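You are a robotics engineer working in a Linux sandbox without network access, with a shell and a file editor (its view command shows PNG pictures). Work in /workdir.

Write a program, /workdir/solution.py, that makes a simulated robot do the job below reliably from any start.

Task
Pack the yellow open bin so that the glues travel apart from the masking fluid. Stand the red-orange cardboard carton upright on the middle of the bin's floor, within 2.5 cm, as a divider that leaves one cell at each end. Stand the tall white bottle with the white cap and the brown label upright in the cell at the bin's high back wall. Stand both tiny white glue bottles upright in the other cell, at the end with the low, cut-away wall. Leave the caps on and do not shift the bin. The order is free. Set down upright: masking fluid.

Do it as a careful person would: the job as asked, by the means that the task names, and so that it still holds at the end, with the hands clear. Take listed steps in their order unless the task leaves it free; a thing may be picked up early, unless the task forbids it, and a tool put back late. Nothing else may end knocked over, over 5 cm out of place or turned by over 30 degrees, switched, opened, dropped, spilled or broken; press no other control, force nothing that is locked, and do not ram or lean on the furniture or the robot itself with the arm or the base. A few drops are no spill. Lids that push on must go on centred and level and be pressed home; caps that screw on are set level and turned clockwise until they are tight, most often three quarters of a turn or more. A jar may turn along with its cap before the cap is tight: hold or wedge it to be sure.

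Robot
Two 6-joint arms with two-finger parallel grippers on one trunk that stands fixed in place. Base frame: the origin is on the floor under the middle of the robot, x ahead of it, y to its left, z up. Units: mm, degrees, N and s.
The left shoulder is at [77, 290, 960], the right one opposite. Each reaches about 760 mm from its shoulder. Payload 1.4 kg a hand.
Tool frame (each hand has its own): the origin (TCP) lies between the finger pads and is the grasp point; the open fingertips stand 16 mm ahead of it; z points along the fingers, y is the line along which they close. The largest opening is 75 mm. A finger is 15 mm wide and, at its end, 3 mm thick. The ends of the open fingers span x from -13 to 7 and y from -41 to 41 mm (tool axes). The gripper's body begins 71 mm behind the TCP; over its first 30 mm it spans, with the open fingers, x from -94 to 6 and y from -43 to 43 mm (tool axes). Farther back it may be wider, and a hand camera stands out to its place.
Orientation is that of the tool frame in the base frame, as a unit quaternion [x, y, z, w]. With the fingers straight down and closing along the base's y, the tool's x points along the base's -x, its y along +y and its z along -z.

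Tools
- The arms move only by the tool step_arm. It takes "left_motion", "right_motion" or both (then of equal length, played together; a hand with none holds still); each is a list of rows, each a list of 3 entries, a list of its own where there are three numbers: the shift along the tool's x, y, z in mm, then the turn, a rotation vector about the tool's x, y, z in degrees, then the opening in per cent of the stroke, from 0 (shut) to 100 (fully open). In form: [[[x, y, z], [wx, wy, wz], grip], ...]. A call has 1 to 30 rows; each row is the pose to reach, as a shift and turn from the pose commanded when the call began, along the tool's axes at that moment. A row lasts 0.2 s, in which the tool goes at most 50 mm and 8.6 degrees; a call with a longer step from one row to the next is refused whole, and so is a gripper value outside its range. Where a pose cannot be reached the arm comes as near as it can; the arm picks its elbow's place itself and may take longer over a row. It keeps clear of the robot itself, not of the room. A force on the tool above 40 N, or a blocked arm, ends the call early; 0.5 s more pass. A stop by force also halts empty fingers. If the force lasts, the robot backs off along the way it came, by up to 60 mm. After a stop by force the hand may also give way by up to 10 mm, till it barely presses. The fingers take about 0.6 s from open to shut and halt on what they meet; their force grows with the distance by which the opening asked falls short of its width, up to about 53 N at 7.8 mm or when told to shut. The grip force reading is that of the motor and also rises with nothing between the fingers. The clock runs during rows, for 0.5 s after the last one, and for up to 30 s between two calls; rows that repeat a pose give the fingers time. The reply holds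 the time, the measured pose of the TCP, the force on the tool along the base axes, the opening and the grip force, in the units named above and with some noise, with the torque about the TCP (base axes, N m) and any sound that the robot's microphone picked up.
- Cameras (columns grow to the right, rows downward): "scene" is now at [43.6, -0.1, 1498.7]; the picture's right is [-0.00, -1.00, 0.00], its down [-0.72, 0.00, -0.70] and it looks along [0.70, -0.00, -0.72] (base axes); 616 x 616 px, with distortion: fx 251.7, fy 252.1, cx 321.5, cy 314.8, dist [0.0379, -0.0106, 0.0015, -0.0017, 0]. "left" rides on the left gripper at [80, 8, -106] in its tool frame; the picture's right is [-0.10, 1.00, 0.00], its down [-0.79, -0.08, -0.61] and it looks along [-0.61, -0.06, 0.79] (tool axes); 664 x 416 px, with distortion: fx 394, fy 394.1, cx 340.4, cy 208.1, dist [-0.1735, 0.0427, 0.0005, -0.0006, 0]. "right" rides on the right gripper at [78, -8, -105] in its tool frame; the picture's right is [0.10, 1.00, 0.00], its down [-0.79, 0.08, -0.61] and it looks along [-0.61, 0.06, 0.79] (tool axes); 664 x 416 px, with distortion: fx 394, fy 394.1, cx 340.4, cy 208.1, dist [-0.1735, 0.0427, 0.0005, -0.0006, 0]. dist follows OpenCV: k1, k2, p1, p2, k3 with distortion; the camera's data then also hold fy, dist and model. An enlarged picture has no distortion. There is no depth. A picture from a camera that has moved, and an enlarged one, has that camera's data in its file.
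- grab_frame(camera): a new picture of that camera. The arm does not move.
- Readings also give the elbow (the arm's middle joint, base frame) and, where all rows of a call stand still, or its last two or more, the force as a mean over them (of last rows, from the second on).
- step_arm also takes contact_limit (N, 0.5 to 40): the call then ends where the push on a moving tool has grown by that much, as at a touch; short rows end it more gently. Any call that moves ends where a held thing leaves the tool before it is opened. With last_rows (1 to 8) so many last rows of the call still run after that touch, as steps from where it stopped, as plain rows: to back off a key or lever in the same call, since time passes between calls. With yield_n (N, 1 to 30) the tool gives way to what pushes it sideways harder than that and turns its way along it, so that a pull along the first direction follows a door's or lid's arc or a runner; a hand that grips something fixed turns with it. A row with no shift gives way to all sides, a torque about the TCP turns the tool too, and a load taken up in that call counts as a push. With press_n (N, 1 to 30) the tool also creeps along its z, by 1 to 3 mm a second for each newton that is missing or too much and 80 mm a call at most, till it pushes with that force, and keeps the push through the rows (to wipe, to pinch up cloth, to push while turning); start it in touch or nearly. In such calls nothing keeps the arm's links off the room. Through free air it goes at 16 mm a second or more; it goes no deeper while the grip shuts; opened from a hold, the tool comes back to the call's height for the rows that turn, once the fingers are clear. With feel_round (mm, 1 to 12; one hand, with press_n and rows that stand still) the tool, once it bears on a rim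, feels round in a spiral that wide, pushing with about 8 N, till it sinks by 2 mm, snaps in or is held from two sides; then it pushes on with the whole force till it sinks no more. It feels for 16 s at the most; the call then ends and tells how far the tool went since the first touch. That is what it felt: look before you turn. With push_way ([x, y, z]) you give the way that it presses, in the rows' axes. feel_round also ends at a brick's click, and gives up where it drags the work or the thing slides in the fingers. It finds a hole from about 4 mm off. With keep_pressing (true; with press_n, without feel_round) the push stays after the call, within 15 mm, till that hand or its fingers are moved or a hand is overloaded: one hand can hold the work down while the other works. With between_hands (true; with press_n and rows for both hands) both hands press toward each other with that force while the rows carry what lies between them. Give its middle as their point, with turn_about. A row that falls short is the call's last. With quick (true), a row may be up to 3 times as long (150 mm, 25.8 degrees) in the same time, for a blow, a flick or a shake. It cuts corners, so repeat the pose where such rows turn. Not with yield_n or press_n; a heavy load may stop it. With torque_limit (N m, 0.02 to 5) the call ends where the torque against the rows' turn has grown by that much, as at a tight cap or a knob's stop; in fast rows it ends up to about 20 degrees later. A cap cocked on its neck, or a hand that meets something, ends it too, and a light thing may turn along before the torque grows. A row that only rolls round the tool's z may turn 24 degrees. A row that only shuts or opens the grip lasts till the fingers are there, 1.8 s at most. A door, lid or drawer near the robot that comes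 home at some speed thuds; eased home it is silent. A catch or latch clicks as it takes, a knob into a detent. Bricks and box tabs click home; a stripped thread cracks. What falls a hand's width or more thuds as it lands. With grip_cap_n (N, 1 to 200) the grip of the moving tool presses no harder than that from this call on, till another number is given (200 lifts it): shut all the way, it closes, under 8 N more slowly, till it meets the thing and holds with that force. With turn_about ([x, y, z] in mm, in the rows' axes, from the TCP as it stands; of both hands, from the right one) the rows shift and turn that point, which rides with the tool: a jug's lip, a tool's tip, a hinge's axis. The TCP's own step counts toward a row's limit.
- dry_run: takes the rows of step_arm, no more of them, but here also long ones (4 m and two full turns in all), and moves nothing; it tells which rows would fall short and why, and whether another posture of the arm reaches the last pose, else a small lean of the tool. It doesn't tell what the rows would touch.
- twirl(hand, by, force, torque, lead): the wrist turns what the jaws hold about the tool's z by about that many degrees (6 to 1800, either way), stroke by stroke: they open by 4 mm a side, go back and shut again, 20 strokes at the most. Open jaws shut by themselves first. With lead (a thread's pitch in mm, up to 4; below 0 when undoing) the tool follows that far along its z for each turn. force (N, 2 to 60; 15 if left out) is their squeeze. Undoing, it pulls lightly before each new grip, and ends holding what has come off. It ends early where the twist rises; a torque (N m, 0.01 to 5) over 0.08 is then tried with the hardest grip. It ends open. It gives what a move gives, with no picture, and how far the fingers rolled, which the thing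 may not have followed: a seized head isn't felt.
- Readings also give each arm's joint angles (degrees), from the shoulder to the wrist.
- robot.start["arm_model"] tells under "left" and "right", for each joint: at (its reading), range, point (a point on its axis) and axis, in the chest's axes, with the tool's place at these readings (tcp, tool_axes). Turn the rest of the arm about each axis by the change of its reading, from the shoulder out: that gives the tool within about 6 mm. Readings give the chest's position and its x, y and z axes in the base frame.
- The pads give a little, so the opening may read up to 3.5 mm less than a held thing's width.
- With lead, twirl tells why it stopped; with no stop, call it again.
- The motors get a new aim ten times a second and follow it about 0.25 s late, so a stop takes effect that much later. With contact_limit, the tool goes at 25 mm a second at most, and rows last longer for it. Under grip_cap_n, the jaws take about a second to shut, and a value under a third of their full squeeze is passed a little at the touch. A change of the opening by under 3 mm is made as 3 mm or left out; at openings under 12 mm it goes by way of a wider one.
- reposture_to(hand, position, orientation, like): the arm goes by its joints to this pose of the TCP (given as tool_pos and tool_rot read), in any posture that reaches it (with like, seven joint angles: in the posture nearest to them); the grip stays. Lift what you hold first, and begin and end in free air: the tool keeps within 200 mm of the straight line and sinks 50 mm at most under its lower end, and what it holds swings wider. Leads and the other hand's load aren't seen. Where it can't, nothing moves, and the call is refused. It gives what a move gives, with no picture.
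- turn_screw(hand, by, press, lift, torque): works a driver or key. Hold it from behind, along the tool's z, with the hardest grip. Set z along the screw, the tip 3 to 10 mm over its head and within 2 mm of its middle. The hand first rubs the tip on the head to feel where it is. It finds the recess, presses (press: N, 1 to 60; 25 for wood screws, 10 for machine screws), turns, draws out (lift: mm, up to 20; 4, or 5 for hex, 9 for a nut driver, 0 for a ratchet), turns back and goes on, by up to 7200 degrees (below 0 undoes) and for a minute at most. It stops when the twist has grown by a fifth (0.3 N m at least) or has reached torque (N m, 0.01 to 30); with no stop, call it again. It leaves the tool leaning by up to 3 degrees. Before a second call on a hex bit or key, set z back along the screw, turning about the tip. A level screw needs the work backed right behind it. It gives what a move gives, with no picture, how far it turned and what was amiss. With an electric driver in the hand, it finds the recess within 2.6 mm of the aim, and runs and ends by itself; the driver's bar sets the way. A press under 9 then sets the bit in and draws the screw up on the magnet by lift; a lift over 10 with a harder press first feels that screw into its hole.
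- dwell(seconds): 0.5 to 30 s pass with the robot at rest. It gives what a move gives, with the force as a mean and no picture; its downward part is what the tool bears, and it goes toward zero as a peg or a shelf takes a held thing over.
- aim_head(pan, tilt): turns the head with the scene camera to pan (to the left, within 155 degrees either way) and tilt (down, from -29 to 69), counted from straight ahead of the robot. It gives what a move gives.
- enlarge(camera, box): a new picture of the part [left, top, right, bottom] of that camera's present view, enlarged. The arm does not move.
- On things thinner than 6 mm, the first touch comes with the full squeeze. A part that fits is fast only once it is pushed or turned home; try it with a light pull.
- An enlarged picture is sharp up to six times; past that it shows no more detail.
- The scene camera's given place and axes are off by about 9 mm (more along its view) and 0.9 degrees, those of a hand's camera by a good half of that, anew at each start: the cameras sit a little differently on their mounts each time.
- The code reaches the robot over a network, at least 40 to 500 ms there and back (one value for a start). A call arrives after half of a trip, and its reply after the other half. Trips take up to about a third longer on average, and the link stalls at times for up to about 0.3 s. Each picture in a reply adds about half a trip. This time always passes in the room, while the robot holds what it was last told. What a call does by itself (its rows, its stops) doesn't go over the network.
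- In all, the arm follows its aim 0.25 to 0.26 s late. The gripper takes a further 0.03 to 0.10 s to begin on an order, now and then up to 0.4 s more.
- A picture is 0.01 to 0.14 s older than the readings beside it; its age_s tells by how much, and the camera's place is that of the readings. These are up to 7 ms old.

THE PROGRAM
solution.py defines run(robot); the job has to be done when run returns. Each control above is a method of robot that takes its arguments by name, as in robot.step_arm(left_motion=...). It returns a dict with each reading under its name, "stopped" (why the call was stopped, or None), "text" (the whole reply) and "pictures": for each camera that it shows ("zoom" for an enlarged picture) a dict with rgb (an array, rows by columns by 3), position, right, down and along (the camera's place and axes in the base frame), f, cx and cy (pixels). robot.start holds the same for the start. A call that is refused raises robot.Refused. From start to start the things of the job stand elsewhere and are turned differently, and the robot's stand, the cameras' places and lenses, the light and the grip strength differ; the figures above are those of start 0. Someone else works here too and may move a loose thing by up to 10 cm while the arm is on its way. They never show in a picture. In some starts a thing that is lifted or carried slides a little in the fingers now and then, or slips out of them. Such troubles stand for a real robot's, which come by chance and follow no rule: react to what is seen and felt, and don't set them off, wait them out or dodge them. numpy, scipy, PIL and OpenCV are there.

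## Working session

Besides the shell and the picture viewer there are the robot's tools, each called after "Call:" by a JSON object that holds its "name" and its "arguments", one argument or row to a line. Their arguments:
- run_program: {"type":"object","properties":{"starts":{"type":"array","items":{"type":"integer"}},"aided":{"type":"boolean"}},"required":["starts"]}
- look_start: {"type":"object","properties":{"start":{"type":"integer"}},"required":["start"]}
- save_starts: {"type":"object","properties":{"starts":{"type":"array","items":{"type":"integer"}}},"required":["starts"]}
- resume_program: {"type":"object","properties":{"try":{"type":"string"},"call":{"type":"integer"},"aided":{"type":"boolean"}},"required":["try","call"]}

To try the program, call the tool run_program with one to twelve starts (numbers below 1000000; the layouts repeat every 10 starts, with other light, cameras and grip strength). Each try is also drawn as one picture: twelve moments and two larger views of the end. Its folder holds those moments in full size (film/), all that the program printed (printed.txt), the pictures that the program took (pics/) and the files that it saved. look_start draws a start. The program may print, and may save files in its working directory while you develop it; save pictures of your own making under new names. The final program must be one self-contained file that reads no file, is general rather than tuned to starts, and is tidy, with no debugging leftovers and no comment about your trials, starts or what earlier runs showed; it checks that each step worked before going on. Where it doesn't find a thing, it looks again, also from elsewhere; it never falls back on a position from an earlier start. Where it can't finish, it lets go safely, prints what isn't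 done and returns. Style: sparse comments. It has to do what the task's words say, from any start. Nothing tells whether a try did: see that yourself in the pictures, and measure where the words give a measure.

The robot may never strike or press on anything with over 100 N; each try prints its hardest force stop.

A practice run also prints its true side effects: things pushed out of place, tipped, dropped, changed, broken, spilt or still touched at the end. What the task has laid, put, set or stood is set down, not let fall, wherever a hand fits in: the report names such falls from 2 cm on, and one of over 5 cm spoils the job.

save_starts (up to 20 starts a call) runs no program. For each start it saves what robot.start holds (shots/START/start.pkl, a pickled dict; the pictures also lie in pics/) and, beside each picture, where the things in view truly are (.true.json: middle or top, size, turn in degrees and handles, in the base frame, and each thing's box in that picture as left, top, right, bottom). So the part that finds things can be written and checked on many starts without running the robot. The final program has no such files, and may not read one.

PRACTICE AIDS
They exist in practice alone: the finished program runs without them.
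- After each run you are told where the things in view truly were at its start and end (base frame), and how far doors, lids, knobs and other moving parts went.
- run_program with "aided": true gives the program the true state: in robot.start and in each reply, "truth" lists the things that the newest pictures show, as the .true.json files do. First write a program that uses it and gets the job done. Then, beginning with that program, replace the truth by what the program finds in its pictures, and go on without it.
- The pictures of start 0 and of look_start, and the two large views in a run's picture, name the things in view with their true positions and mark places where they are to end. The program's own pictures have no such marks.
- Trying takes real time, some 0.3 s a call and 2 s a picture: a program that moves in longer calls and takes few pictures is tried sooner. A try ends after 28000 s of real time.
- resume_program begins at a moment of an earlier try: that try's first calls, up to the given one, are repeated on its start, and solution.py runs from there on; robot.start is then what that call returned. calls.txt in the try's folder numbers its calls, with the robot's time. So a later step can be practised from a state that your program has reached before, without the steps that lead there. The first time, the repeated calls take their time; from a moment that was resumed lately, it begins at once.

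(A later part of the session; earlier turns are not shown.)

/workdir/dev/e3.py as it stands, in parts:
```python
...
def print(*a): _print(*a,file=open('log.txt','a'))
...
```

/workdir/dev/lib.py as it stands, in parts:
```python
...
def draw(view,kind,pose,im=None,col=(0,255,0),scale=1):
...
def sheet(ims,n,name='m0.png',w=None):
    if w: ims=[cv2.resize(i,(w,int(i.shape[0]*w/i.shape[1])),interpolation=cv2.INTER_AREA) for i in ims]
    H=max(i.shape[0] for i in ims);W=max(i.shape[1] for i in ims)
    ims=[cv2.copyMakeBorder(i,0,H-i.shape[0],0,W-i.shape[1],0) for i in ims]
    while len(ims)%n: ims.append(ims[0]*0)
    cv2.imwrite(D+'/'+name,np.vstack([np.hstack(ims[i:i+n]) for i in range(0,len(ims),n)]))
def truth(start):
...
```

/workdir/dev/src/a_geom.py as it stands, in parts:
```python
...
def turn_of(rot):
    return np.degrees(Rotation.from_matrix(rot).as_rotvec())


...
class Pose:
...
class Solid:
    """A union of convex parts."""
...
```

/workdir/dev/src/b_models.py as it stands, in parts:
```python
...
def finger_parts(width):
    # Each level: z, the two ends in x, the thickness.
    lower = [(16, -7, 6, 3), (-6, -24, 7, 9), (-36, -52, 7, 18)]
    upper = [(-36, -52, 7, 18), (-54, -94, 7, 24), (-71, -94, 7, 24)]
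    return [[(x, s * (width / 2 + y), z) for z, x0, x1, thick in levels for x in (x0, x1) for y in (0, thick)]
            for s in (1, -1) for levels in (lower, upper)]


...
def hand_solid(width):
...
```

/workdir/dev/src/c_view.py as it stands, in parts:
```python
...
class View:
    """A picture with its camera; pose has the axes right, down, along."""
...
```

```bash
cd /workdir/dev; cat src/c_view.py lib.py kin.py base.py e3.py
```

```text
# ---------------------------------------------------------------- pictures

def ramp(x, low, high):
    return np.clip((x - low) / (high - low), 0, 1)


def yellow(rgb):
    r, g, b = np.moveaxis(rgb, -1, 0)
    return ramp((g - b) / (g + b + 20), 0.16, 0.28) * ramp(g / (r + 1), 0.62, 0.72)


def red(rgb):
    r, g, b = np.moveaxis(rgb, -1, 0)
    return ramp((r - g) / (r + g + 20), 0.10, 0.18) * ramp((r - b) / (r + b + 20), 0.12, 0.22)


def white(rgb):
    top, low = rgb.max(-1), rgb.min(-1)
    return ramp((top - low) / (top + 20), 0.42, 0.30) * ramp(top, 55, 85)


def dark(rgb):
    return ramp(rgb.max(-1), 190, 140)


class View:
    """A picture with its camera; pose has the axes right, down, along."""

    def __init__(self, picture):
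        self.rgb = cv2.GaussianBlur(np.asarray(picture["rgb"], np.float32), (0, 0), 0.7)
        axes = np.array([picture["right"], picture["down"], picture["along"]], float).T
        self.pose = Pose(picture["position"], Rotation.from_matrix(axes).as_matrix())
        self.focal = np.array([picture["f"], picture.get("fy", picture["f"])], float)
        self.centre = np.array([picture["cx"], picture["cy"]], float)
        self.dist = np.array(picture.get("dist", np.zeros(5)), float)
        self.size = np.array(self.rgb.shape[1::-1])
        self.blockers = []

    def project(self, points):
        p = self.pose.local(points)
        depth = np.maximum(p[..., 2], 0.55 * np.hypot(p[..., 0], p[..., 1]) + 1e-6)
        x, y = p[..., 0] / depth, p[..., 1] / depth
        if self.dist.any():
            k1, k2, p1, p2, k3 = self.dist
            r2 = x * x + y * y
            gain = 1 + r2 * (k1 + r2 * (k2 + r2 * k3))
            x, y = (x * gain + 2 * p1 * x * y + p2 * (r2 + 2 * x * x),
                    y * gain + 2 * p2 * x * y + p1 * (r2 + 2 * y * y))
        return np.stack([x, y], -1) * self.focal + self.centre

    def rays(self, pixels):
        flat = ((np.asarray(pixels, float) - self.centre) / self.focal).reshape(-1, 1, 2)
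        flat = cv2.undistortPoints(flat, np.eye(3), self.dist)[:, 0]
        return np.c_[flat, np.ones(len(flat))] @ self.pose.rot.T

    def on_level(self, pixels, z):
        rays = self.rays(pixels)
        return self.pose.pos + rays * ((z - self.pose.pos[2]) / np.minimum(rays[:, 2], -1e-3))[:, None]

    def inside(self, pixels, margin=3):
        return ((pixels > margin) & (pixels < self.size - 1 - margin)).all(-1)

    def sample(self, pixels, image=None):
        image = self.rgb if image is None else image
        grid = pixels.astype(np.float32).reshape(len(pixels), -1, 2)
        values = cv2.remap(image, grid, None, cv2.INTER_LINEAR, borderMode=cv2.BORDER_REPLICATE)
        return values.reshape(pixels.shape[:-1] + image.shape[2:])

    def shows(self, points):
        seen = self.inside(self.project(points))
        for solid, pose, margin in self.blockers:
            eye = pose.local(self.pose.pos)
            seen &= solid.entry(eye, pose.local(points) - eye, margin) > 1
        return seen


class Trace:
    """The edges that a picture shows near the outline of a thing at a pose."""

    def __init__(self, view, kind, pose, reach):
        self.view = view
        points, outs = kind.solid.outline(pose.local(view.pose.pos), kind.spacing, kind.colour is white)
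        seen = view.shows(pose(points))
        self.share = seen.mean() if len(seen) else 0.0
        self.points = points[seen]
        if not len(self.points):
            return
        world = pose(self.points)
        out = outs[seen] @ pose.rot.T
        self.pixels = view.project(world)
        way = unit(view.project(world + 0.2 * np.cross(out, unit(world - view.pose.pos))) - self.pixels)
        self.normals = way[:, ::-1] * [1, -1]
        self.normals *= np.sign(((view.project(world + 0.2 * out) - self.pixels) * self.normals).sum(1))[:, None]
        steps = np.arange(-int(reach) - 5, int(reach) + 6)
        line = self.pixels[:, None] + self.normals[:, None] * steps[:, None]
        profile = np.mean([view.sample(line + k * way[:, None]) for k in (-1.5, 0, 1.5)], axis=0)
        slope = np.linalg.norm(profile[:, 4:-2] - profile[:, 2:-4], axis=-1)
        before, here, after = slope[:, :-2], slope[:, 1:-1], slope[:, 2:]
        peak = (here > before) & (here >= after) & view.inside(line[:, 4:-4], 1)
        self.offsets = steps[4:-4] + 0.5 * (after - before) / np.maximum(2 * here - before - after, 1e-6) * peak
        self.strength = peak * here ** 2 / (here ** 2 + kind.contrast ** 2)
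        self.strength *= kind.gate(profile[:, 1:-7], profile[:, 7:-1])

    def targets(self, pose, sigma):
        now = ((self.view.project(pose(self.points)) - self.pixels) * self.normals).sum(1)
        weights = self.strength * np.exp(-0.5 * ((self.offsets - now[:, None]) / sigma) ** 2)
        total = weights.sum(1)
        miss = (weights * self.offsets).sum(1) / (total + 1e-9) - now
        return miss, total / (total + 0.15), weights.max(1)

    def support(self, pose):
        """The share of the visible outline that lies on edges; nothing if too little is visible."""
        return float(self.targets(pose, 1.5)[2].mean()) if len(self.points) >= 12 else 0.0

    def slopes(self, pose, about):
        world = pose(self.points)
        base = self.view.project(world)
        shift = np.stack([((self.view.project(world + 0.1 * e) - base) * self.normals).sum(1) / 0.1
                          for e in np.eye(3)], 1)
        return np.c_[shift, np.radians(np.cross(world - about, shift))]


def fit(sightings, about, stiff, reach):
    """Find the rigid shift that lays the outlines of (view, kind, pose) sightings on the pictures' edges.

    stiff is the prior's information on the shift (mm) and turn (degrees) about the given point, or
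    its six widths. Returns the shift as a pose, each outline's support and the pictures' information.
    """
    stiff = np.diag(1 / np.square(stiff)) if np.ndim(stiff) == 1 else stiff
    sigmas = [reach / 2]
    while sigmas[-1] > 1.3:
        sigmas.append(max(1.2, sigmas[-1] * 0.6))
    shift, info = Pose(), np.zeros((6, 6))
    for sigma in sigmas + sigmas[-1:]:
        traces = [(Trace(view, kind, shift @ pose, 2.5 * sigma), pose) for view, kind, pose in sightings]
        active = [(t, pose, t.slopes(shift @ pose, shift(about))) for t, pose in traces if len(t.points)]
        for _ in range(4):
            info = np.zeros((6, 6))
            pull = -stiff @ twist(shift, about)
            for trace, pose, slope in active:
                miss, weight, _ = trace.targets(shift @ pose, sigma)
                weight = weight / (2 * sigma ** 2)
                info += slope.T @ (slope * weight[:, None])
                pull += slope.T @ (weight * miss)
            shift = shift.changed(np.linalg.solve(info + stiff, pull), shift(about))
    return shift, [trace.support(shift @ pose) for trace, pose in traces], info


class Kind:
    def __init__(self, name, solid, colour, spacing, contrast):
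        self.name, self.solid, self.colour, self.spacing, self.contrast = name, solid, colour, spacing, contrast

    def gate(self, inner, outer):
        if self.colour in (white, dark):
            return self.colour(inner)
        return self.colour(inner) * (1 - self.colour(outer))


BIN = Kind("bin", bin_solid(), yellow, 4.0, 10.0)
CARTON = Kind("carton", Solid(box((-30, 30), (-30, 30), (0, 125))), red, 3.0, 10.0)
FLUID = Kind("masking fluid", Solid(lathe([(25, 0), (28, 4), (28, 153), (26, 161), (21, 168), (14, 172)]),
                                    lathe([(15.3, 173), (15.3, 206.5)]), lathe([(15, 206.5), (15, 207)])), white, 3.0, 7.0)
GLUE = Kind("glue", Solid(lathe([(9.5, 0), (11, 2), (11, 28), (9.5, 32)], 14), lathe([(9.7, 32), (9.7, 44)], 14),
                          lathe([(7.8, 44), (7.6, 55.5)], 14), lathe([(7.5, 55.5), (7.5, 56)], 14)), white, 1.5, 7.0)
import pickle, glob, json, os, sys
D=os.path.dirname(os.path.abspath(__file__))
for _f in sorted(glob.glob(D+'/src/*.py')):
    exec(compile(open(_f).read(),_f,'exec'))
np.set_printoptions(precision=1,suppress=True,linewidth=200)
def draw(view,kind,pose,im=None,col=(0,255,0),scale=1):
    if im is None:
        im=np.ascontiguousarray(np.clip(view.rgb[:,:,::-1],0,255).astype(np.uint8))
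        if scale!=1: im=cv2.resize(im,None,fx=scale,fy=scale,interpolation=cv2.INTER_CUBIC)
    solid=getattr(kind,'solid',kind)
    p,_=solid.outline(pose.local(view.pose.pos),getattr(kind,'spacing',3),getattr(kind,'colour',0) is white)
    if len(p):
      for u,s in zip(view.project(pose(p)),view.shows(pose(p))):
        u=(u+.5)*scale-.5
        if np.abs(u).max()<5000: cv2.circle(im,(int(round(u[0])),int(round(u[1]))),1 if s else 0,col if s else (0,0,255),-1)
    return im
def sheet(ims,n,name='m0.png',w=None):
    if w: ims=[cv2.resize(i,(w,int(i.shape[0]*w/i.shape[1])),interpolation=cv2.INTER_AREA) for i in ims]
    H=max(i.shape[0] for i in ims);W=max(i.shape[1] for i in ims)
    ims=[cv2.copyMakeBorder(i,0,H-i.shape[0],0,W-i.shape[1],0) for i in ims]
    while len(ims)%n: ims.append(ims[0]*0)
    cv2.imwrite(D+'/'+name,np.vstack([np.hstack(ims[i:i+n]) for i in range(0,len(ims),n)]))
def truth(start):
    out={'glue':[]}
    for t in json.load(open(f'{D}/../shots/{start%10}/pics/000_scene.true.json'))['things']:
        if 'centre' not in t or 'yaw' not in t: continue
        p=t['centre'][:2]+[740]
        if t['name']=='parts bin': out['bin']=Pose(p,turn(0,0,t['yaw']-90))
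        if t['name']=='putty carton': out['carton']=Pose(p,turn(0,0,t['yaw']))
        if t['name']=='masking fluid bottle': out['fluid']=Pose(p)
        if t['name']=='glue bottle': out['glue'].append(Pose(p))
    return out
import numpy as np
from scipy.spatial.transform import Rotation as Rot

def rotv(v):
    return Rot.from_rotvec(np.radians(v)).as_matrix()

def hand_rot(heading, pitch):
    down = np.diag([-1.0, 1.0, -1.0])
    return rotv([0, 0, heading]) @ rotv([0, -pitch, 0]) @ down

def axis_rot(a, t):
    K = np.array([[0, -a[2], a[1]], [a[2], 0, -a[0]], [-a[1], a[0], 0]])
    return np.eye(3) + np.sin(t) * K + (1 - np.cos(t)) * K @ K

class Kin:
    def __init__(self, model, chest, axes):
        A = np.array(axes, float).T
        keep = [i for i, r in enumerate(model['range']) if r[1] > r[0]]
        self.keep = keep
        self.q0 = np.array(model['at'], float)[keep]
        self.lo, self.hi = np.array(model['range'], float)[keep].T
        self.pts = np.array(model['point'], float)[keep] @ A.T + chest
        self.ax = np.array(model['axis'], float)[keep] @ A.T
        self.ax /= np.linalg.norm(self.ax, axis=1)[:, None]
        self.p0 = A @ np.array(model['tcp'], float) + chest
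        self.R0 = Rot.from_matrix(A @ np.array(model['tool_axes'], float).T).as_matrix()
    def fk(self, q):
        R, t = np.eye(3), np.zeros(3)
        pts, axs = [], []
        for p, a, d in zip(self.pts, self.ax, np.radians(q - self.q0)):
            pts.append(R @ p + t); axs.append(R @ a)
            M = axis_rot(a, d)
            t = t + R @ (p - M @ p)
            R = R @ M
        return R @ self.p0 + t, R @ self.R0, np.array(pts), np.array(axs)
    def ik(self, p, R, q=None):
        q = self.q0.copy() if q is None else q.copy()
        for _ in range(60):
            P, M, pts, axs = self.fk(q)
            e = np.r_[p - P, 200 * Rot.from_matrix(R @ M.T).as_rotvec()]
            if np.linalg.norm(e) < 0.3:
                return q
            J = np.vstack([np.cross(axs, P - pts).T, 200 * axs.T])
            d = np.degrees(np.linalg.solve(J.T @ J + 40 * np.eye(6), J.T @ e))
            q = np.clip(q + d * min(1, 20 / np.abs(d).max()), self.lo, self.hi)
        return None
import pickle
class Arm:
    def __init__(self, robot, hand, state):
        self.robot, self.hand, self.S = robot, hand, state
        s = robot.start
        self.kin = Kin(s['arm_model'][hand], np.array(s['chest position']), s['chest axes']) if 'arm_model' in s else None
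        self.grip = 100
    def pose(self):
        r = self.S['r']
        return np.array(r[self.hand + '_tool_pos']), Rot.from_quat(r[self.hand + '_tool_rot']).as_matrix()
    def move(self, p, R=None, step=35, turn=7, grip=None, **kw):
        p0, R0 = self.pose()
        R = R0 if R is None else R
        if grip is not None: self.grip = grip
        d = R0.T @ (np.array(p, float) - p0)
        w = np.degrees(Rot.from_matrix(R0.T @ R).as_rotvec())
        n = int(max(1, np.ceil(max(np.linalg.norm(d) / step, np.linalg.norm(w) / turn))))
        rows = [[list(map(float, d * (i + 1) / n)), list(map(float, w * (i + 1) / n)), self.grip] for i in range(n)]
        r = self.robot.step_arm(**{self.hand + '_motion': rows}, **kw)
        self.S['r'] = r
        p1, R1 = self.pose()
        print(self.hand, 'move', np.round(p), 'err', np.round(p1 - p, 1), np.round(np.degrees(Rot.from_matrix(R1 @ R.T).as_rotvec()), 1), 'F', r[self.hand + '_contact_force'], 'w', r[self.hand + '_width'], r['stopped'], r['clock'], list(r['pictures']))
        return r
LOG = []
def keep(tag, r):
    LOG.append((tag, r))
    pickle.dump(LOG, open('log.pkl', 'wb'))
    return r
def project(c, P):
    d = np.array(P, float) - c['position']
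    x, y = d @ c['right'] / (d @ c['along']), d @ c['down'] / (d @ c['along'])
    if 'dist' in c:
        k1, k2, p1, p2, k3 = c['dist']; r2 = x * x + y * y
        g = 1 + k1 * r2 + k2 * r2 * r2
        x, y = x * g + 2 * p1 * x * y + p2 * (r2 + 2 * x * x), y * g + p1 * (r2 + 2 * y * y) + 2 * p2 * x * y
    return np.array([c['cx'] + c['f'] * x, c['cy'] + c.get('fy', c['f']) * y])
_print=print
def print(*a): _print(*a,file=open('log.txt','a'))
def keep(tag, r):
    LOG.append((tag, r)); return r
def run(robot):
    S = {'r': robot.start}
    L, R = Arm(robot, 'left', S), Arm(robot, 'right', S)
    T = robot.start['truth']
    keep('start',robot.start)
    def th(n): return [t for t in T if t['name'] == n and 'centre' in t]
    def zoom(tag, P, size):
        u = project(sc, P); half=size*sc['f']/((np.array(P)-sc['position'])@sc['along'])
        r = robot.enlarge(camera='scene', box=[max(0,int(u[0] - half)), int(u[1] - half), min(615,int(u[0] + half)), int(u[1] + half)])
        r['read'] = S['r']
        return keep(tag, r)
    def shot(tag, A):
        r = robot.grab_frame(camera=A.hand); r['read'] = S['r']
        return keep(tag, r)
    for A, s in ((L, 1), (R, -1)):
        p, M = A.pose()
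        A.move([p[0] - 20, p[1], 1040], hand_rot(0, 20))
        A.move([280, s * 420, 1100], hand_rot(0, 30))
    S['r']=robot.aim_head(pan=0,tilt=55)
    sc = keep('scene', robot.grab_frame(camera='scene'))['pictures']['scene']
    B = np.array(th('parts bin')[0]['centre']); C = np.array(th('putty carton')[0]['centre']); F = np.array(th('masking fluid bottle')[0]['centre'])
    G = sorted([np.array(t['centre']) for t in th('glue bottle')], key=lambda g: g[1])
    zoom('bin', B, 170); zoom('tileL', B+[20,260,-30], 220); zoom('tileR', B+[60,-260,0], 250); zoom('glue', (G[0] + G[1]) / 2, 120)
    def at(P, z, back=0, hd=0): return [P[0] - back * np.cos(np.radians(hd)), P[1] - back * np.sin(np.radians(hd)), z]
    L.move([330, 250, 1000], hand_rot(-20, 25))
    for P, z, bk, hd, pt, g in ((G[1], 930, 80, -45, 15,100), (G[1], 860, 40, -10, 8,60), (G[0], 890, 40, -30, 8,60), (G[0], 890, 10, -90, 8,100), (B + [0, 85, 0], 870, 0, -90, 8,30), (B + [0, 70, 0], 815, 0, -90, 8,30),(B + [0, 70, 0], 880, 0, -90, 8,30), (B + [-100, 70, 0], 930, 0, -20, 15,100)):
        L.move(at(P, z, bk, hd), hand_rot(hd, pt),grip=g); L.move(at(P, z, bk, hd), hand_rot(hd, pt)); shot('L', L)
    L.move([280, 420, 1100], hand_rot(0, 30))
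    for P, z, bk, hd, pt, g in ((B, 960, 170, 30, 25,50), (C, 930, 120, 20, 40,100), (C, 900, 20, -10, 40,100), (F, 1000, 150, 10, 40,50), (B+[0,-70,0], 960, 170, 45, 50,100), (B, 930, 130, 0, 42,100), (B, 920, 0, 0, 42,80)):
        R.move(at(P, z, bk, hd), hand_rot(hd, pt),grip=g); R.move(at(P, z, bk, hd), hand_rot(hd, pt)); shot('R', R)
    zoom('hand', B+[0,0,100], 200)
    pickle.dump(LOG, open('log.pkl', 'wb'))
```

```bash
cd /workdir/dev; cat t8.py; echo ------; cat t7.py; echo -----; cat t5.py; ls ../runs/005_start1; cat ../runs/005_start1/log.txt | cut -c1-200 | head -40
```

```text
from lib import *
def dark(rgb): return ramp(rgb.max(-1),170,120)
class FK(Kind):
    def gate(self,i,o): return dark(i)
def mk(zt,xt0,xt1,t0,t1,t2,x1,x2,xb,gap):
    lv=[(zt,xt0,xt1,t0),(0,x1,xb,t1),(-25,x2,xb,t2)]
    return FK('f',Solid(*[[(x,s*(37.5+gap+y),z) for z,a,b,t in l for x in (a,b) for y in (0,t)] for s in(1,-1) for l in (lv[:2],lv[1:])],),dark,1.5,8)
views=[]
for st in range(20):
    s=pickle.load(open(f'../shots/{st}/start.pkl','rb'))
    for h in('left','right'):
        v=View(s['pictures'][h]); T=Pose(s[h+'_tool_pos'],Rotation.from_quat(s[h+'_tool_rot']).as_matrix())
        v.pose=T.inv()@v.pose
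        v.blockers=[(Solid(box((-100,20),(-80,80),(-80,-22))),Pose(),0)]
        views.append([v,Pose(),st,h,s[h+'_width']])
x=np.array([16,-7,6,2.5,6,14,-18,-40,7,0.]); K=mk(*x)
for e in views: e[1],sc,_=fit([e[0]],K,Pose(),[3,3,3,.3,.3,.3],24)
def ev(x,keep=False):
    K=mk(*x); s=[]
    for e in views[:24]:
        p,sc,_=fit([e[0]],K,e[1],[3,3,3,.3,.3,.3],4,prior=Pose()); s.append(sc)
        if keep: e[1]=p
    return np.mean(s)-0.002*np.sum(np.mean([e[1].pos for e in views],0)**2)*0
best=ev(x,True)
for step in (2,1,.5,.5):
    for d in np.eye(10)[1:]:
        for s in (1,-1):
            while True:
                try: e=ev(x+s*step*d)
                except Exception: break
                if e>best+1e-3: x=x+s*step*d; best=ev(x,True)
                else: break
    print(step,x,round(best,3),flush=True)
K=mk(*x); out=[]
for e in views:
    e[1],sc,_=fit([e[0]],K,Pose(),[3,3,3,.3,.3,.3],24); out.append(np.r_[e[1].pos,turn_of(e[1].rot),sc*100])
out=np.array(out); print(np.c_[out[0::2],out[1::2]]); print(out.mean(0),out.std(0))
sheet([draw(e[0],K,e[1],scale=2)[230:600,330:1050] for e in views[:8]],2)
------
from lib import *
ims=[]
def crop(v,K,p,half,n=300):
    u=v.project(p(K.solid.middle)); s=n/(2*half)
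    im=draw(v,K,p,scale=s); raw=cv2.resize(np.clip(v.rgb[:,:,::-1],0,255).astype(np.uint8),None,fx=s,fy=s,interpolation=cv2.INTER_CUBIC)
    c=tuple(map(float,u*s))
    return cv2.getRectSubPix(im,(n*2//3,n),c)
for st in (0,3):
    L=pickle.load(open(f'../runs/004_start{st}/log.pkl','rb')); T=truth(st); B=T['bin']
    V=[(t,View(list(r['pictures'].values())[0])) for t,r in L]
    Z=dict(V)
    p,sc,_=fit([Z['bin']],BIN,B,[6,6,6,.6,.6,.6],50,about=Z['bin'].pose.pos); E=B@p.inv()
    for k in ('glue','right'): Z[k].pose=E@Z[k].pose
    for K,q,v,h in ((GLUE,T['glue'][0],Z['glue'],55),(FLUID,T['fluid'],Z['right'],170),(CARTON,T['carton'],Z['right'],170)):
        p,sc,_=fit([v],K,q,[10,10,.1,.1,.1,5],8); print(K.name,p.pos-q.pos,round(sc,2)); ims.append(crop(v,K,p,h,400))
    for t,i,K,q,h in (('L',1,GLUE,T['glue'][0],70),('R',1,FLUID,T['fluid'],130)):
        v=[v for tt,v in V if tt==t][i]
        p,sc,_=fit([v],BIN,B,[8,8,8,4,4,4],50,about=v.pose.pos); v.pose=B@p.inv()@v.pose
        p,sc,_=fit([v],K,q,[10,10,10,1,1,1],20); print(K.name,p.pos-q.pos,round(sc,2)); ims.append(crop(v,K,p,h,400))
sheet(ims,5)
-----
from lib import *
from types import SimpleNamespace as NS
def mkbin(w,w0,lo,lo0,hi,hi0,low,lip,c,t=3):
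    def at(z):
        k=z/125; return lo0+(lo-lo0)*k, hi0+(hi-hi0)*k, w0+(w-w0)*k
    def part(f,zs): return [(x,y,z) for z in zs for x,y in f(*at(z))]
    parts=[]
    for s in (1,-1):
        parts.append(part(lambda lo,hi,w:[(-hi+c,s*w),(lo-c,s*w),(-hi,s*(w-c)),(lo,s*(w-c)),(-hi,s*(w-c-.5)),(lo,s*(w-c-.5))],(0,125)))
        parts.append(part(lambda lo,hi,w:itertools.product((lo-t,lo),(s*(w-c),s*(w-lip))),(0,125)))
    parts.append(part(lambda lo,hi,w:itertools.product((-hi,-hi+t),(c-w,w-c)),(0,125)))
    parts.append(part(lambda lo,hi,w:itertools.product((lo-t,lo),(c-w,w-c)),(0,low)))
    parts.append(part(lambda lo,hi,w:itertools.product((-hi+t,lo-t),(t-w,w-t)),(0,4)))
    return NS(solid=Solid(*parts),spacing=4,contrast=10,gate=lambda i,o: yellow(i)*(1-yellow(o)))
if __name__=='__main__':
  x=np.array([74,71,117,113,117,113,65,11,2.5]); K=mkbin(*x)
  views=[]
  for st in (0,3):
    L=pickle.load(open(f'../runs/004_start{st}/log.pkl','rb')); B=truth(st)['bin']
    for t,r in L:
        if t not in('bin','L'): continue
        v=View(list(r['pictures'].values())[0])
        p,sc,info=fit([v],K,B,[8,8,8,4,4,4],50,about=v.pose.pos)
        views.append([v,p,B,t,st])
  def ev(x,keep=False):
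    K=mkbin(*x); s=[]
    for e in views:
        p,sc,_=fit([e[0]],K,e[1],[30,30,30,10,10,10],5,about=e[0].pose.pos,prior=e[2]); s.append(sc*(3 if e[3]=='bin' else 1))
        if keep: e[1]=p
    return np.mean(s)
  best=ev(x,True)
  dirs=list(np.eye(9)[[0,1,3,5,6,7,8]])+[np.eye(9)[[2,4]].sum(0),np.eye(9)[[0,1]].sum(0),np.eye(9)[[2,3,4,5]].sum(0)]
  for step in (2,1,1,.5,.5):
    for d in dirs:
        for s in (1,-1):
            while True:
                e=ev(x+s*step*d)
                if e>best+1e-4: x=x+s*step*d; best=ev(x,True)
                else: break
    print(step,x,round(best,3),flush=True)
  K=mkbin(*x)
  for v,p,B,t,st in views:
    p,sc,_=fit([v],K,p,[30,30,30,10,10,10],5,about=v.pose.pos,prior=B)
    E=B@p.inv()
    print(st,t,round(sc,2),E(v.pose.pos)-v.pose.pos,turn_of(E.rot))
calls.txt
film
film.png
log.pkl
log.txt
pics
printed.txt
solution.py
left move [ 301.   86. 1040.] err [ 1.5 -0.6 -2.3] [-0.2  0.4 -0. ] F [0.3, -0.2, -1.3] w 75.0 None 1.2 []
left move [ 280  420 1100] err [-2.2  1.7  2.7] [ 0.6 -0.5  0.4] F [-2.6, -4.8, -5.8] w 75.0 None 3.8 []
right move [ 286. -544. 1040.] err [-1.3  0.  -3.7] [ 0.4  0.7 -0.3] F [-0.4, 2.1, -4.5] w 75.0 None 5.0 []
right move [ 280 -420 1100] err [ 0.6 -3.1  1.5] [-0.6 -0.9  0.2] F [3.7, -1.4, 4.4] w 75.0 None 6.3 []
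left move [ 330  250 1000] err [ 0.1 -1.3  4.8] [-0.8 -0.2 -0.1] F [0.8, 0.6, 2.3] w 75.0 None 9.8 []
left move [377. 241. 930.] err [-3.7  2.5 -3.6] [0.6 0.4 0.6] F [-3.7, 1.2, -0.9] w 75.0 None 11.2 []
left move [377. 241. 930.] err [ 2.3 -0.8  0.7] [ 0.2 -0.4 -0.2] F [-5.2, 2.0, -2.5] w 75.0 None 12.0 []
left move [395. 191. 860.] err [-2.9 -2.   1.9] [-0.7  0.6 -0.5] F [-5.1, 2.3, 0.1] w 45.0 None 13.9 []
left move [395. 191. 860.] err [ 1.  -0.7  0.8] [-0.  -0.4 -0.2] F [-2.9, 0.9, 0.6] w 45.0 None 14.7 []
left move [373. 144. 890.] err [ 1.4  2.8 -9.7] [1.  1.  0.9] F [-1.1, 1.1, -3.3] w 45.0 None 16.1 []
left move [373. 144. 890.] err [ 1.3 -0.5  2.2] [-0.1 -0.5 -0.1] F [0.1, 0.1, -1.6] w 45.0 None 16.8 []
left move [408. 134. 890.] err [-0.9 -0.4  7.2] [-0.4 -0.9  0.1] F [-5.4, 2.4, -0.3] w 75.0 None 19.3 []
left move [408. 134. 890.] err [-1.5  0.1 -0.4] [-0.3  0.3 -0.6] F [-5.1, 1.5, -0.3] w 75.0 None 20.1 []
left move [440.  35. 870.] err [ 1.6 -1.5  1. ] [-0.4  0.2 -0.3] F [-9.3, 7.6, -1.5] w 22.2 None 21.6 []
left move [440.  35. 870.] err [ 1.  -1.  -1.1] [0.1 0.  0.1] F [2.9, -1.0, 1.0] w 22.2 None 22.4 []
left move [440.  20. 815.] err [-0.5 -2.7  4.4] [-0.3 -0.2  0.1] F [-1.1, 0.9, 1.0] w 22.2 None 23.5 []
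left move [440.  20. 815.] err [-0.9  0.  -1.7] [-0.3  0.   0.2] F [1.2, -0.2, 1.1] w 22.2 None 24.2 []
left move [440.  20. 880.] err [ -3.7   1.9 -15.7] [ 1.3  1.2 -0.2] F [-3.2, 3.0, -3.2] w 22.2 None 25.4 []
left move [440.  20. 880.] err [0.8 0.1 2.2] [ 0.2 -0.2  0. ] F [5.2, -4.7, -0.6] w 22.2 None 26.1 []
left move [340.  20. 930.] err [ 2.4 -0.4  3.3] [-0.3 -0.3 -0. ] F [3.8, -3.3, 0.6] w 75.0 None 29.0 []
left move [340.  20. 930.] err [-0.9  1.2  0.5] [-0.1  0.1 -0.2] F [1.3, -1.3, 0.5] w 75.0 None 29.8 []
left move [ 280  420 1100] err [-4.3  0.3 -2.1] [ 0.2 -0.7  0.5] F [-2.7, -3.9, -6.4] w 75.0 None 33.1 []
right move [ 293. -135.  960.] err [-1.3  1.8  3.7] [ 0.2  0.2 -0. ] F [-3.5, -2.3, -0.7] w 38.0 None 35.7 []
right move [ 293. -135.  960.] err [0.  2.  2.1] [ 0.3 -0.  -0.1] F [-1.4, -0.3, 1.3] w 38.0 None 36.5 []
right move [ 320. -273.  930.] err [ 1.8 -1.3  0.7] [-0.5  0.3 -0.2] F [3.1, 0.7, 2.1] w 75.0 None 38.1 []
right move [ 320. -273.  930.] err [-0.8 -0.5 -1.4] [-0.1  0.1  0.2] F [2.2, 0.6, 0.9] w 75.0 None 38.9 []
right move [ 413. -229.  900.] err [-3.3 -0.4 -1.5] [ 0.4 -0.2  0.4] F [-4.1, -2.0, -0.3] w 75.0 None 40.6 []
right move [ 413. -229.  900.] err [2.4 0.1 1.1] [ 0.1 -0.3  0.2] F [-4.4, -1.7, -1.4] w 75.0 None 41.4 []
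right move [ 409. -283. 1000.] err [ 1.5  2.2 -6.7] [-0.5  0.4 -0.7] F [-1.6, 0.8, -3.5] w 38.0 None 42.9 []
right move [ 409. -283. 1000.] err [0.  0.4 0.5] [ 0.2  0.1 -0. ] F [-1.6, 1.3, -3.2] w 38.0 None 43.6 []
right move [ 320. -240.  960.] err [ 2.5 -1.8  8.2] [-0.1 -0.8 -0. ] F [3.1, -0.9, 3.1] w 75.0 None 45.5 []
right move [ 320. -240.  960.] err [-2.7 -0.6 -0.5] [0.1 0.3 0.2] F [1.7, -2.1, 1.8] w 75.0 None 46.3 []
right move [310. -50. 930.] err [-2.6 -1.2 -1.7] [0.2 0.1 0.3] F [-1.3, -5.9, -2.2] w 75.0 None 48.4 []
right move [310. -50. 930.] err [0.5 1.9 0.4] [ 0.3  0.1 -0. ] F [-0.1, -3.7, -1.1] w 75.0 None 49.2 []
right move [440. -50. 920.] err [-3.5 -0.7  0.7] [-0.7 -0.2 -0.5] F [-5.6, -4.1, -0.1] w 60.0 None 50.6 []
right move [440. -50. 920.] err [ 0.5 -0.6 -0.6] [0.1 0.2 0.1] F [-6.5, -4.5, -1.3] w 60.0 None 51.4 []
```

View /workdir/start0/pics/000_scene.png

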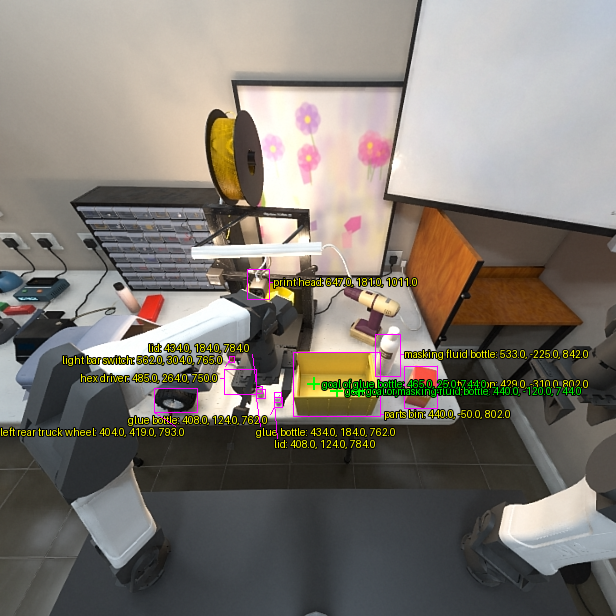

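```bash
cd /workdir/dev; cat > t9.py <<'E'
from lib import *
import time
st=int(sys.argv[1])
L=pickle.load(open(f'../runs/005_start{st}/log.pkl','rb')); T=truth(st); B=T['bin']
ims=[]
things=[(BIN,B),(CARTON,T['carton']),(FLUID,T['fluid'])]+[(GLUE,g) for g in T['glue']]
last={}
for t,r in L:
    if t not in 'LR': continue
    h='left' if t=='L' else 'right'
    v=View(r['pictures'][h]); rd=r['read']
    tool=Pose(rd[h+'_tool_pos'],Rotation.from_quat(rd[h+'_tool_rot']).as_matrix())
    v.blockers=[(hand_solid(round(rd[h+'_width'])),tool,4)] if 0 else [(Solid(*finger_parts(rd[h+'_width'])),tool,4)]
    t0=time.time()
    S,sc,info=fit([(v,k,p) for k,p in things],tool.pos,[8,8,8,3,3,3],50)
    E=S.inv()
    print(t,tool.pos,E(tool.pos)-tool.pos,turn_of(E.rot),np.round(sc,2)*100,round(time.time()-t0,2))
    im=None
    for k,p in things: im=draw(v,k,S@p,im)
    ims.append(im)
sheet(ims,4,w=480)
E
python t9.py 1
```

```text
L [379.7 239.8 930.7] [1.6 5.1 5.2] [-0.4  0.3 -0.5] [65.  0.  0. 73. 68.] 0.16
L [395.6 190.2 860.8] [-2.6  4.4  3. ] [-0.1 -1.2 -0.8] [59.  0.  0. 66. 55.] 0.16
L [374.7 143.5 892.2] [2.5 5.9 2.2] [-0.6  1.3 -0.5] [66. 29.  0. 66. 68.] 0.19
L [406.5 134.1 889.6] [ -2.3  23.4 -11.8] [-9.9 -1.2  3.9] [59.  0.  0. 42.  2.] 0.16
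L [441.   34.  868.9] [5.2 3.2 0.1] [-0.9  0.6 -1.4] [67.  0.  0.  0.  0.] 0.09
L [439.1  20.  813.3] [ 3.8  2.6 -0.8] [-1.   0.9 -0.7] [69.  0.  0.  0.  0.] 0.12
L [440.8  20.1 882.2] [ 4.   3.  -0.3] [-0.9  0.1 -1. ] [88.  0.  0.  0.  0.] 0.11
L [339.1  21.2 930.5] [1.1 6.6 0.7] [-0.1  0.7 -0.8] [38. 48.  0. 60. 59.] 0.18
R [ 292.8 -133.   962.1] [ 4.  12.1 -8. ] [-2.4  1.  -4.2] [16. 38. 38. 63. 34.] 0.2
R [ 319.4 -273.5  928.6] [17.4 23.1 -1.5] [-6.7  0.5 -2.3] [ 6. 17. 37. 13. 15.] 0.2
R [ 415.7 -228.4  901.1] [19.2  2.2 -9.1] [ 0.8 -4.6 -1.7] [39. 39. 28.  0.  0.] 0.14
R [ 409.3 -282.6 1000.5] [ 2.8  0.9 -0.2] [ 1.8  0.4 -1.9] [90. 97. 87.  0.  0.] 0.12
R [ 317.1 -240.8  959.5] [ 22.6  13.6 -12.1] [-1.4 -1.  -3.1] [13. 18. 59. 32. 44.] 0.19
R [310.5 -48.1 930.4] [ 1.5 -1.4 -2.9] [ 1.7 -0.1 -2. ] [84. 45. 39. 72. 83.] 0.18
R [440.5 -50.6 919.4] [ 1.5 -1.2 -2. ] [ 1.9  0.3 -1.7] [80. 60. 67.  0.  0.] 0.12
```

View /workdir/dev/m0.png

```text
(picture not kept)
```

```bash
cd /workdir/dev; python - <<'E'
import pickle
L=pickle.load(open('../runs/005_start1/log.pkl','rb'))
s=L[0][1]
for k,v in s.items():
    if k not in('pictures','truth','text'): print(k,str(v)[:900])
print([ (t['name'],t.get('centre'),t.get('size')) for t in s['truth']])
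E
```

```text
stopped None
clock 0.0
left_tool_pos [321.3, 86.0, 958.6]
left_tool_rot [0.002, 1.0, -0.005, 0.0]
left_contact_force [0.2, 0.2, 1.2]
left_ft_torque [0.0, 0.01, 0.02]
left_width 75.0
left_finger_force 0.2
left_joint angles [34.9, 22.1, 0.0, 83.0, 74.6, 89.5, 34.6]
left_elbow [158.0, 232.1, 1204.9]
right_tool_pos [306.1, -544.0, 957.9]
right_tool_rot [0.001, 1.0, -0.007, 0.0]
right_contact_force [-0.1, -0.1, 0.9]
right_ft_torque [-0.01, 0.02, 0.02]
right_width 75.0
right_finger_force 0.1
right_joint angles [-39.8, 23.4, 0.0, 81.3, 74.8, 90.6, -39.7]
right_elbow [155.9, -380.0, 1202.0]
chest position [0.0, 0.0, 959.9]
chest axes [[1.0, -0.0002, 0.0], [0.0002, 1.0, 0.0], [0.0, 0.0, 1.0]]
head pan, tilt [-6.5, 54.0]
arm_model {'left': {'at': [34.85, 22.08, 0.0, 82.98, 74.57, 89.55, 34.62], 'range': [[-148.0, 173.0], [-88.0, 118.0], [0.0, 0.0], [2.0, 175.0], [-88.0, 88.0], [2.0, 178.0], [-118.0, 118.0]], 'point': [[60.0, 300.0, -40.9], [76.4, 288.6, 0.0], [76.4, 288.6, 0.0], [157.8, 231.8, 244.6], [364.8, 87.7, 238.9], [397.6, 64.9, 165.2], [365.2, 87.1, 129.6]], 'axis': [[0.0, 0.0, -1.0], [0.5715, 0.8206, 0.0], [0.0, 0.0, 0.0], [0.5715, 0.8206, 0.0], [0.5715, 0.8206, 0.0], [0.8206, -0.5714, 0.0065], [-0.0008, 0.0102, 0.9999]], 'slides': [False, False, False, False, False, False, False], 'tcp': [321.3, 86.0, -1.4], 'tool_axes': [[-1.0, 0.0041, -0.0009], [0.0041, 0.9999, -0.0102], [0.0008, -0.0102, -0.9999]]}, 'right': {'at': [-39.8, 23.4, 0.0, 81.3, 74.77, 90.61, -39.69], 'range': [[-148.0, 173.0], [-88.0, 118.0], [0.0, 0.0], [2.0, 175.0], [-88.0, 88.0], [2.0, 178.0], [-118.0, 118.0]], 'point': [[60.0, -300.0,
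[('putty carton', [433.0, -232.0, 802.0], [60.0, 60.0, 125.0]), ('parts bin', None, [136.0, 221.0]), ('masking fluid bottle', [557.0, -257.0, 842.0], [56.0, 56.0, 204.0]), ('glue bottle', [408.0, 124.0, 762.0], [22.0, 22.0, 44.0]), ('glue bottle', [434.0, 184.0, 762.0], [22.0, 22.0, 44.0]), ('lid', [408.0, 124.0, 784.0], [20.0, 19.0, 24.0]), ('lid', [434.0, 184.0, 784.0], [20.0, 19.0, 24.0]), ('parts bin', [440.0, -50.0, 802.0], [150.0, 235.0, 125.0]), ('cool button', [523.0, 94.0, 770.0], None), ('preheat button', [526.0, 118.0, 770.0], None), ('print button', [528.0, 142.0, 770.0], None), ('hex driver', [485.0, 264.0, 750.0], [143.0, 21.0, 21.0]), ('print head', [647.0, 181.0, 1011.0], None), ('light bar switch', [562.0, 304.0, 765.0], None), ('left rear truck wheel', [404.0, 419.0, 793.0], None), ('lid', [557.0, -257.0, 930.0], [31.0, 30.0, 34.0])]
```

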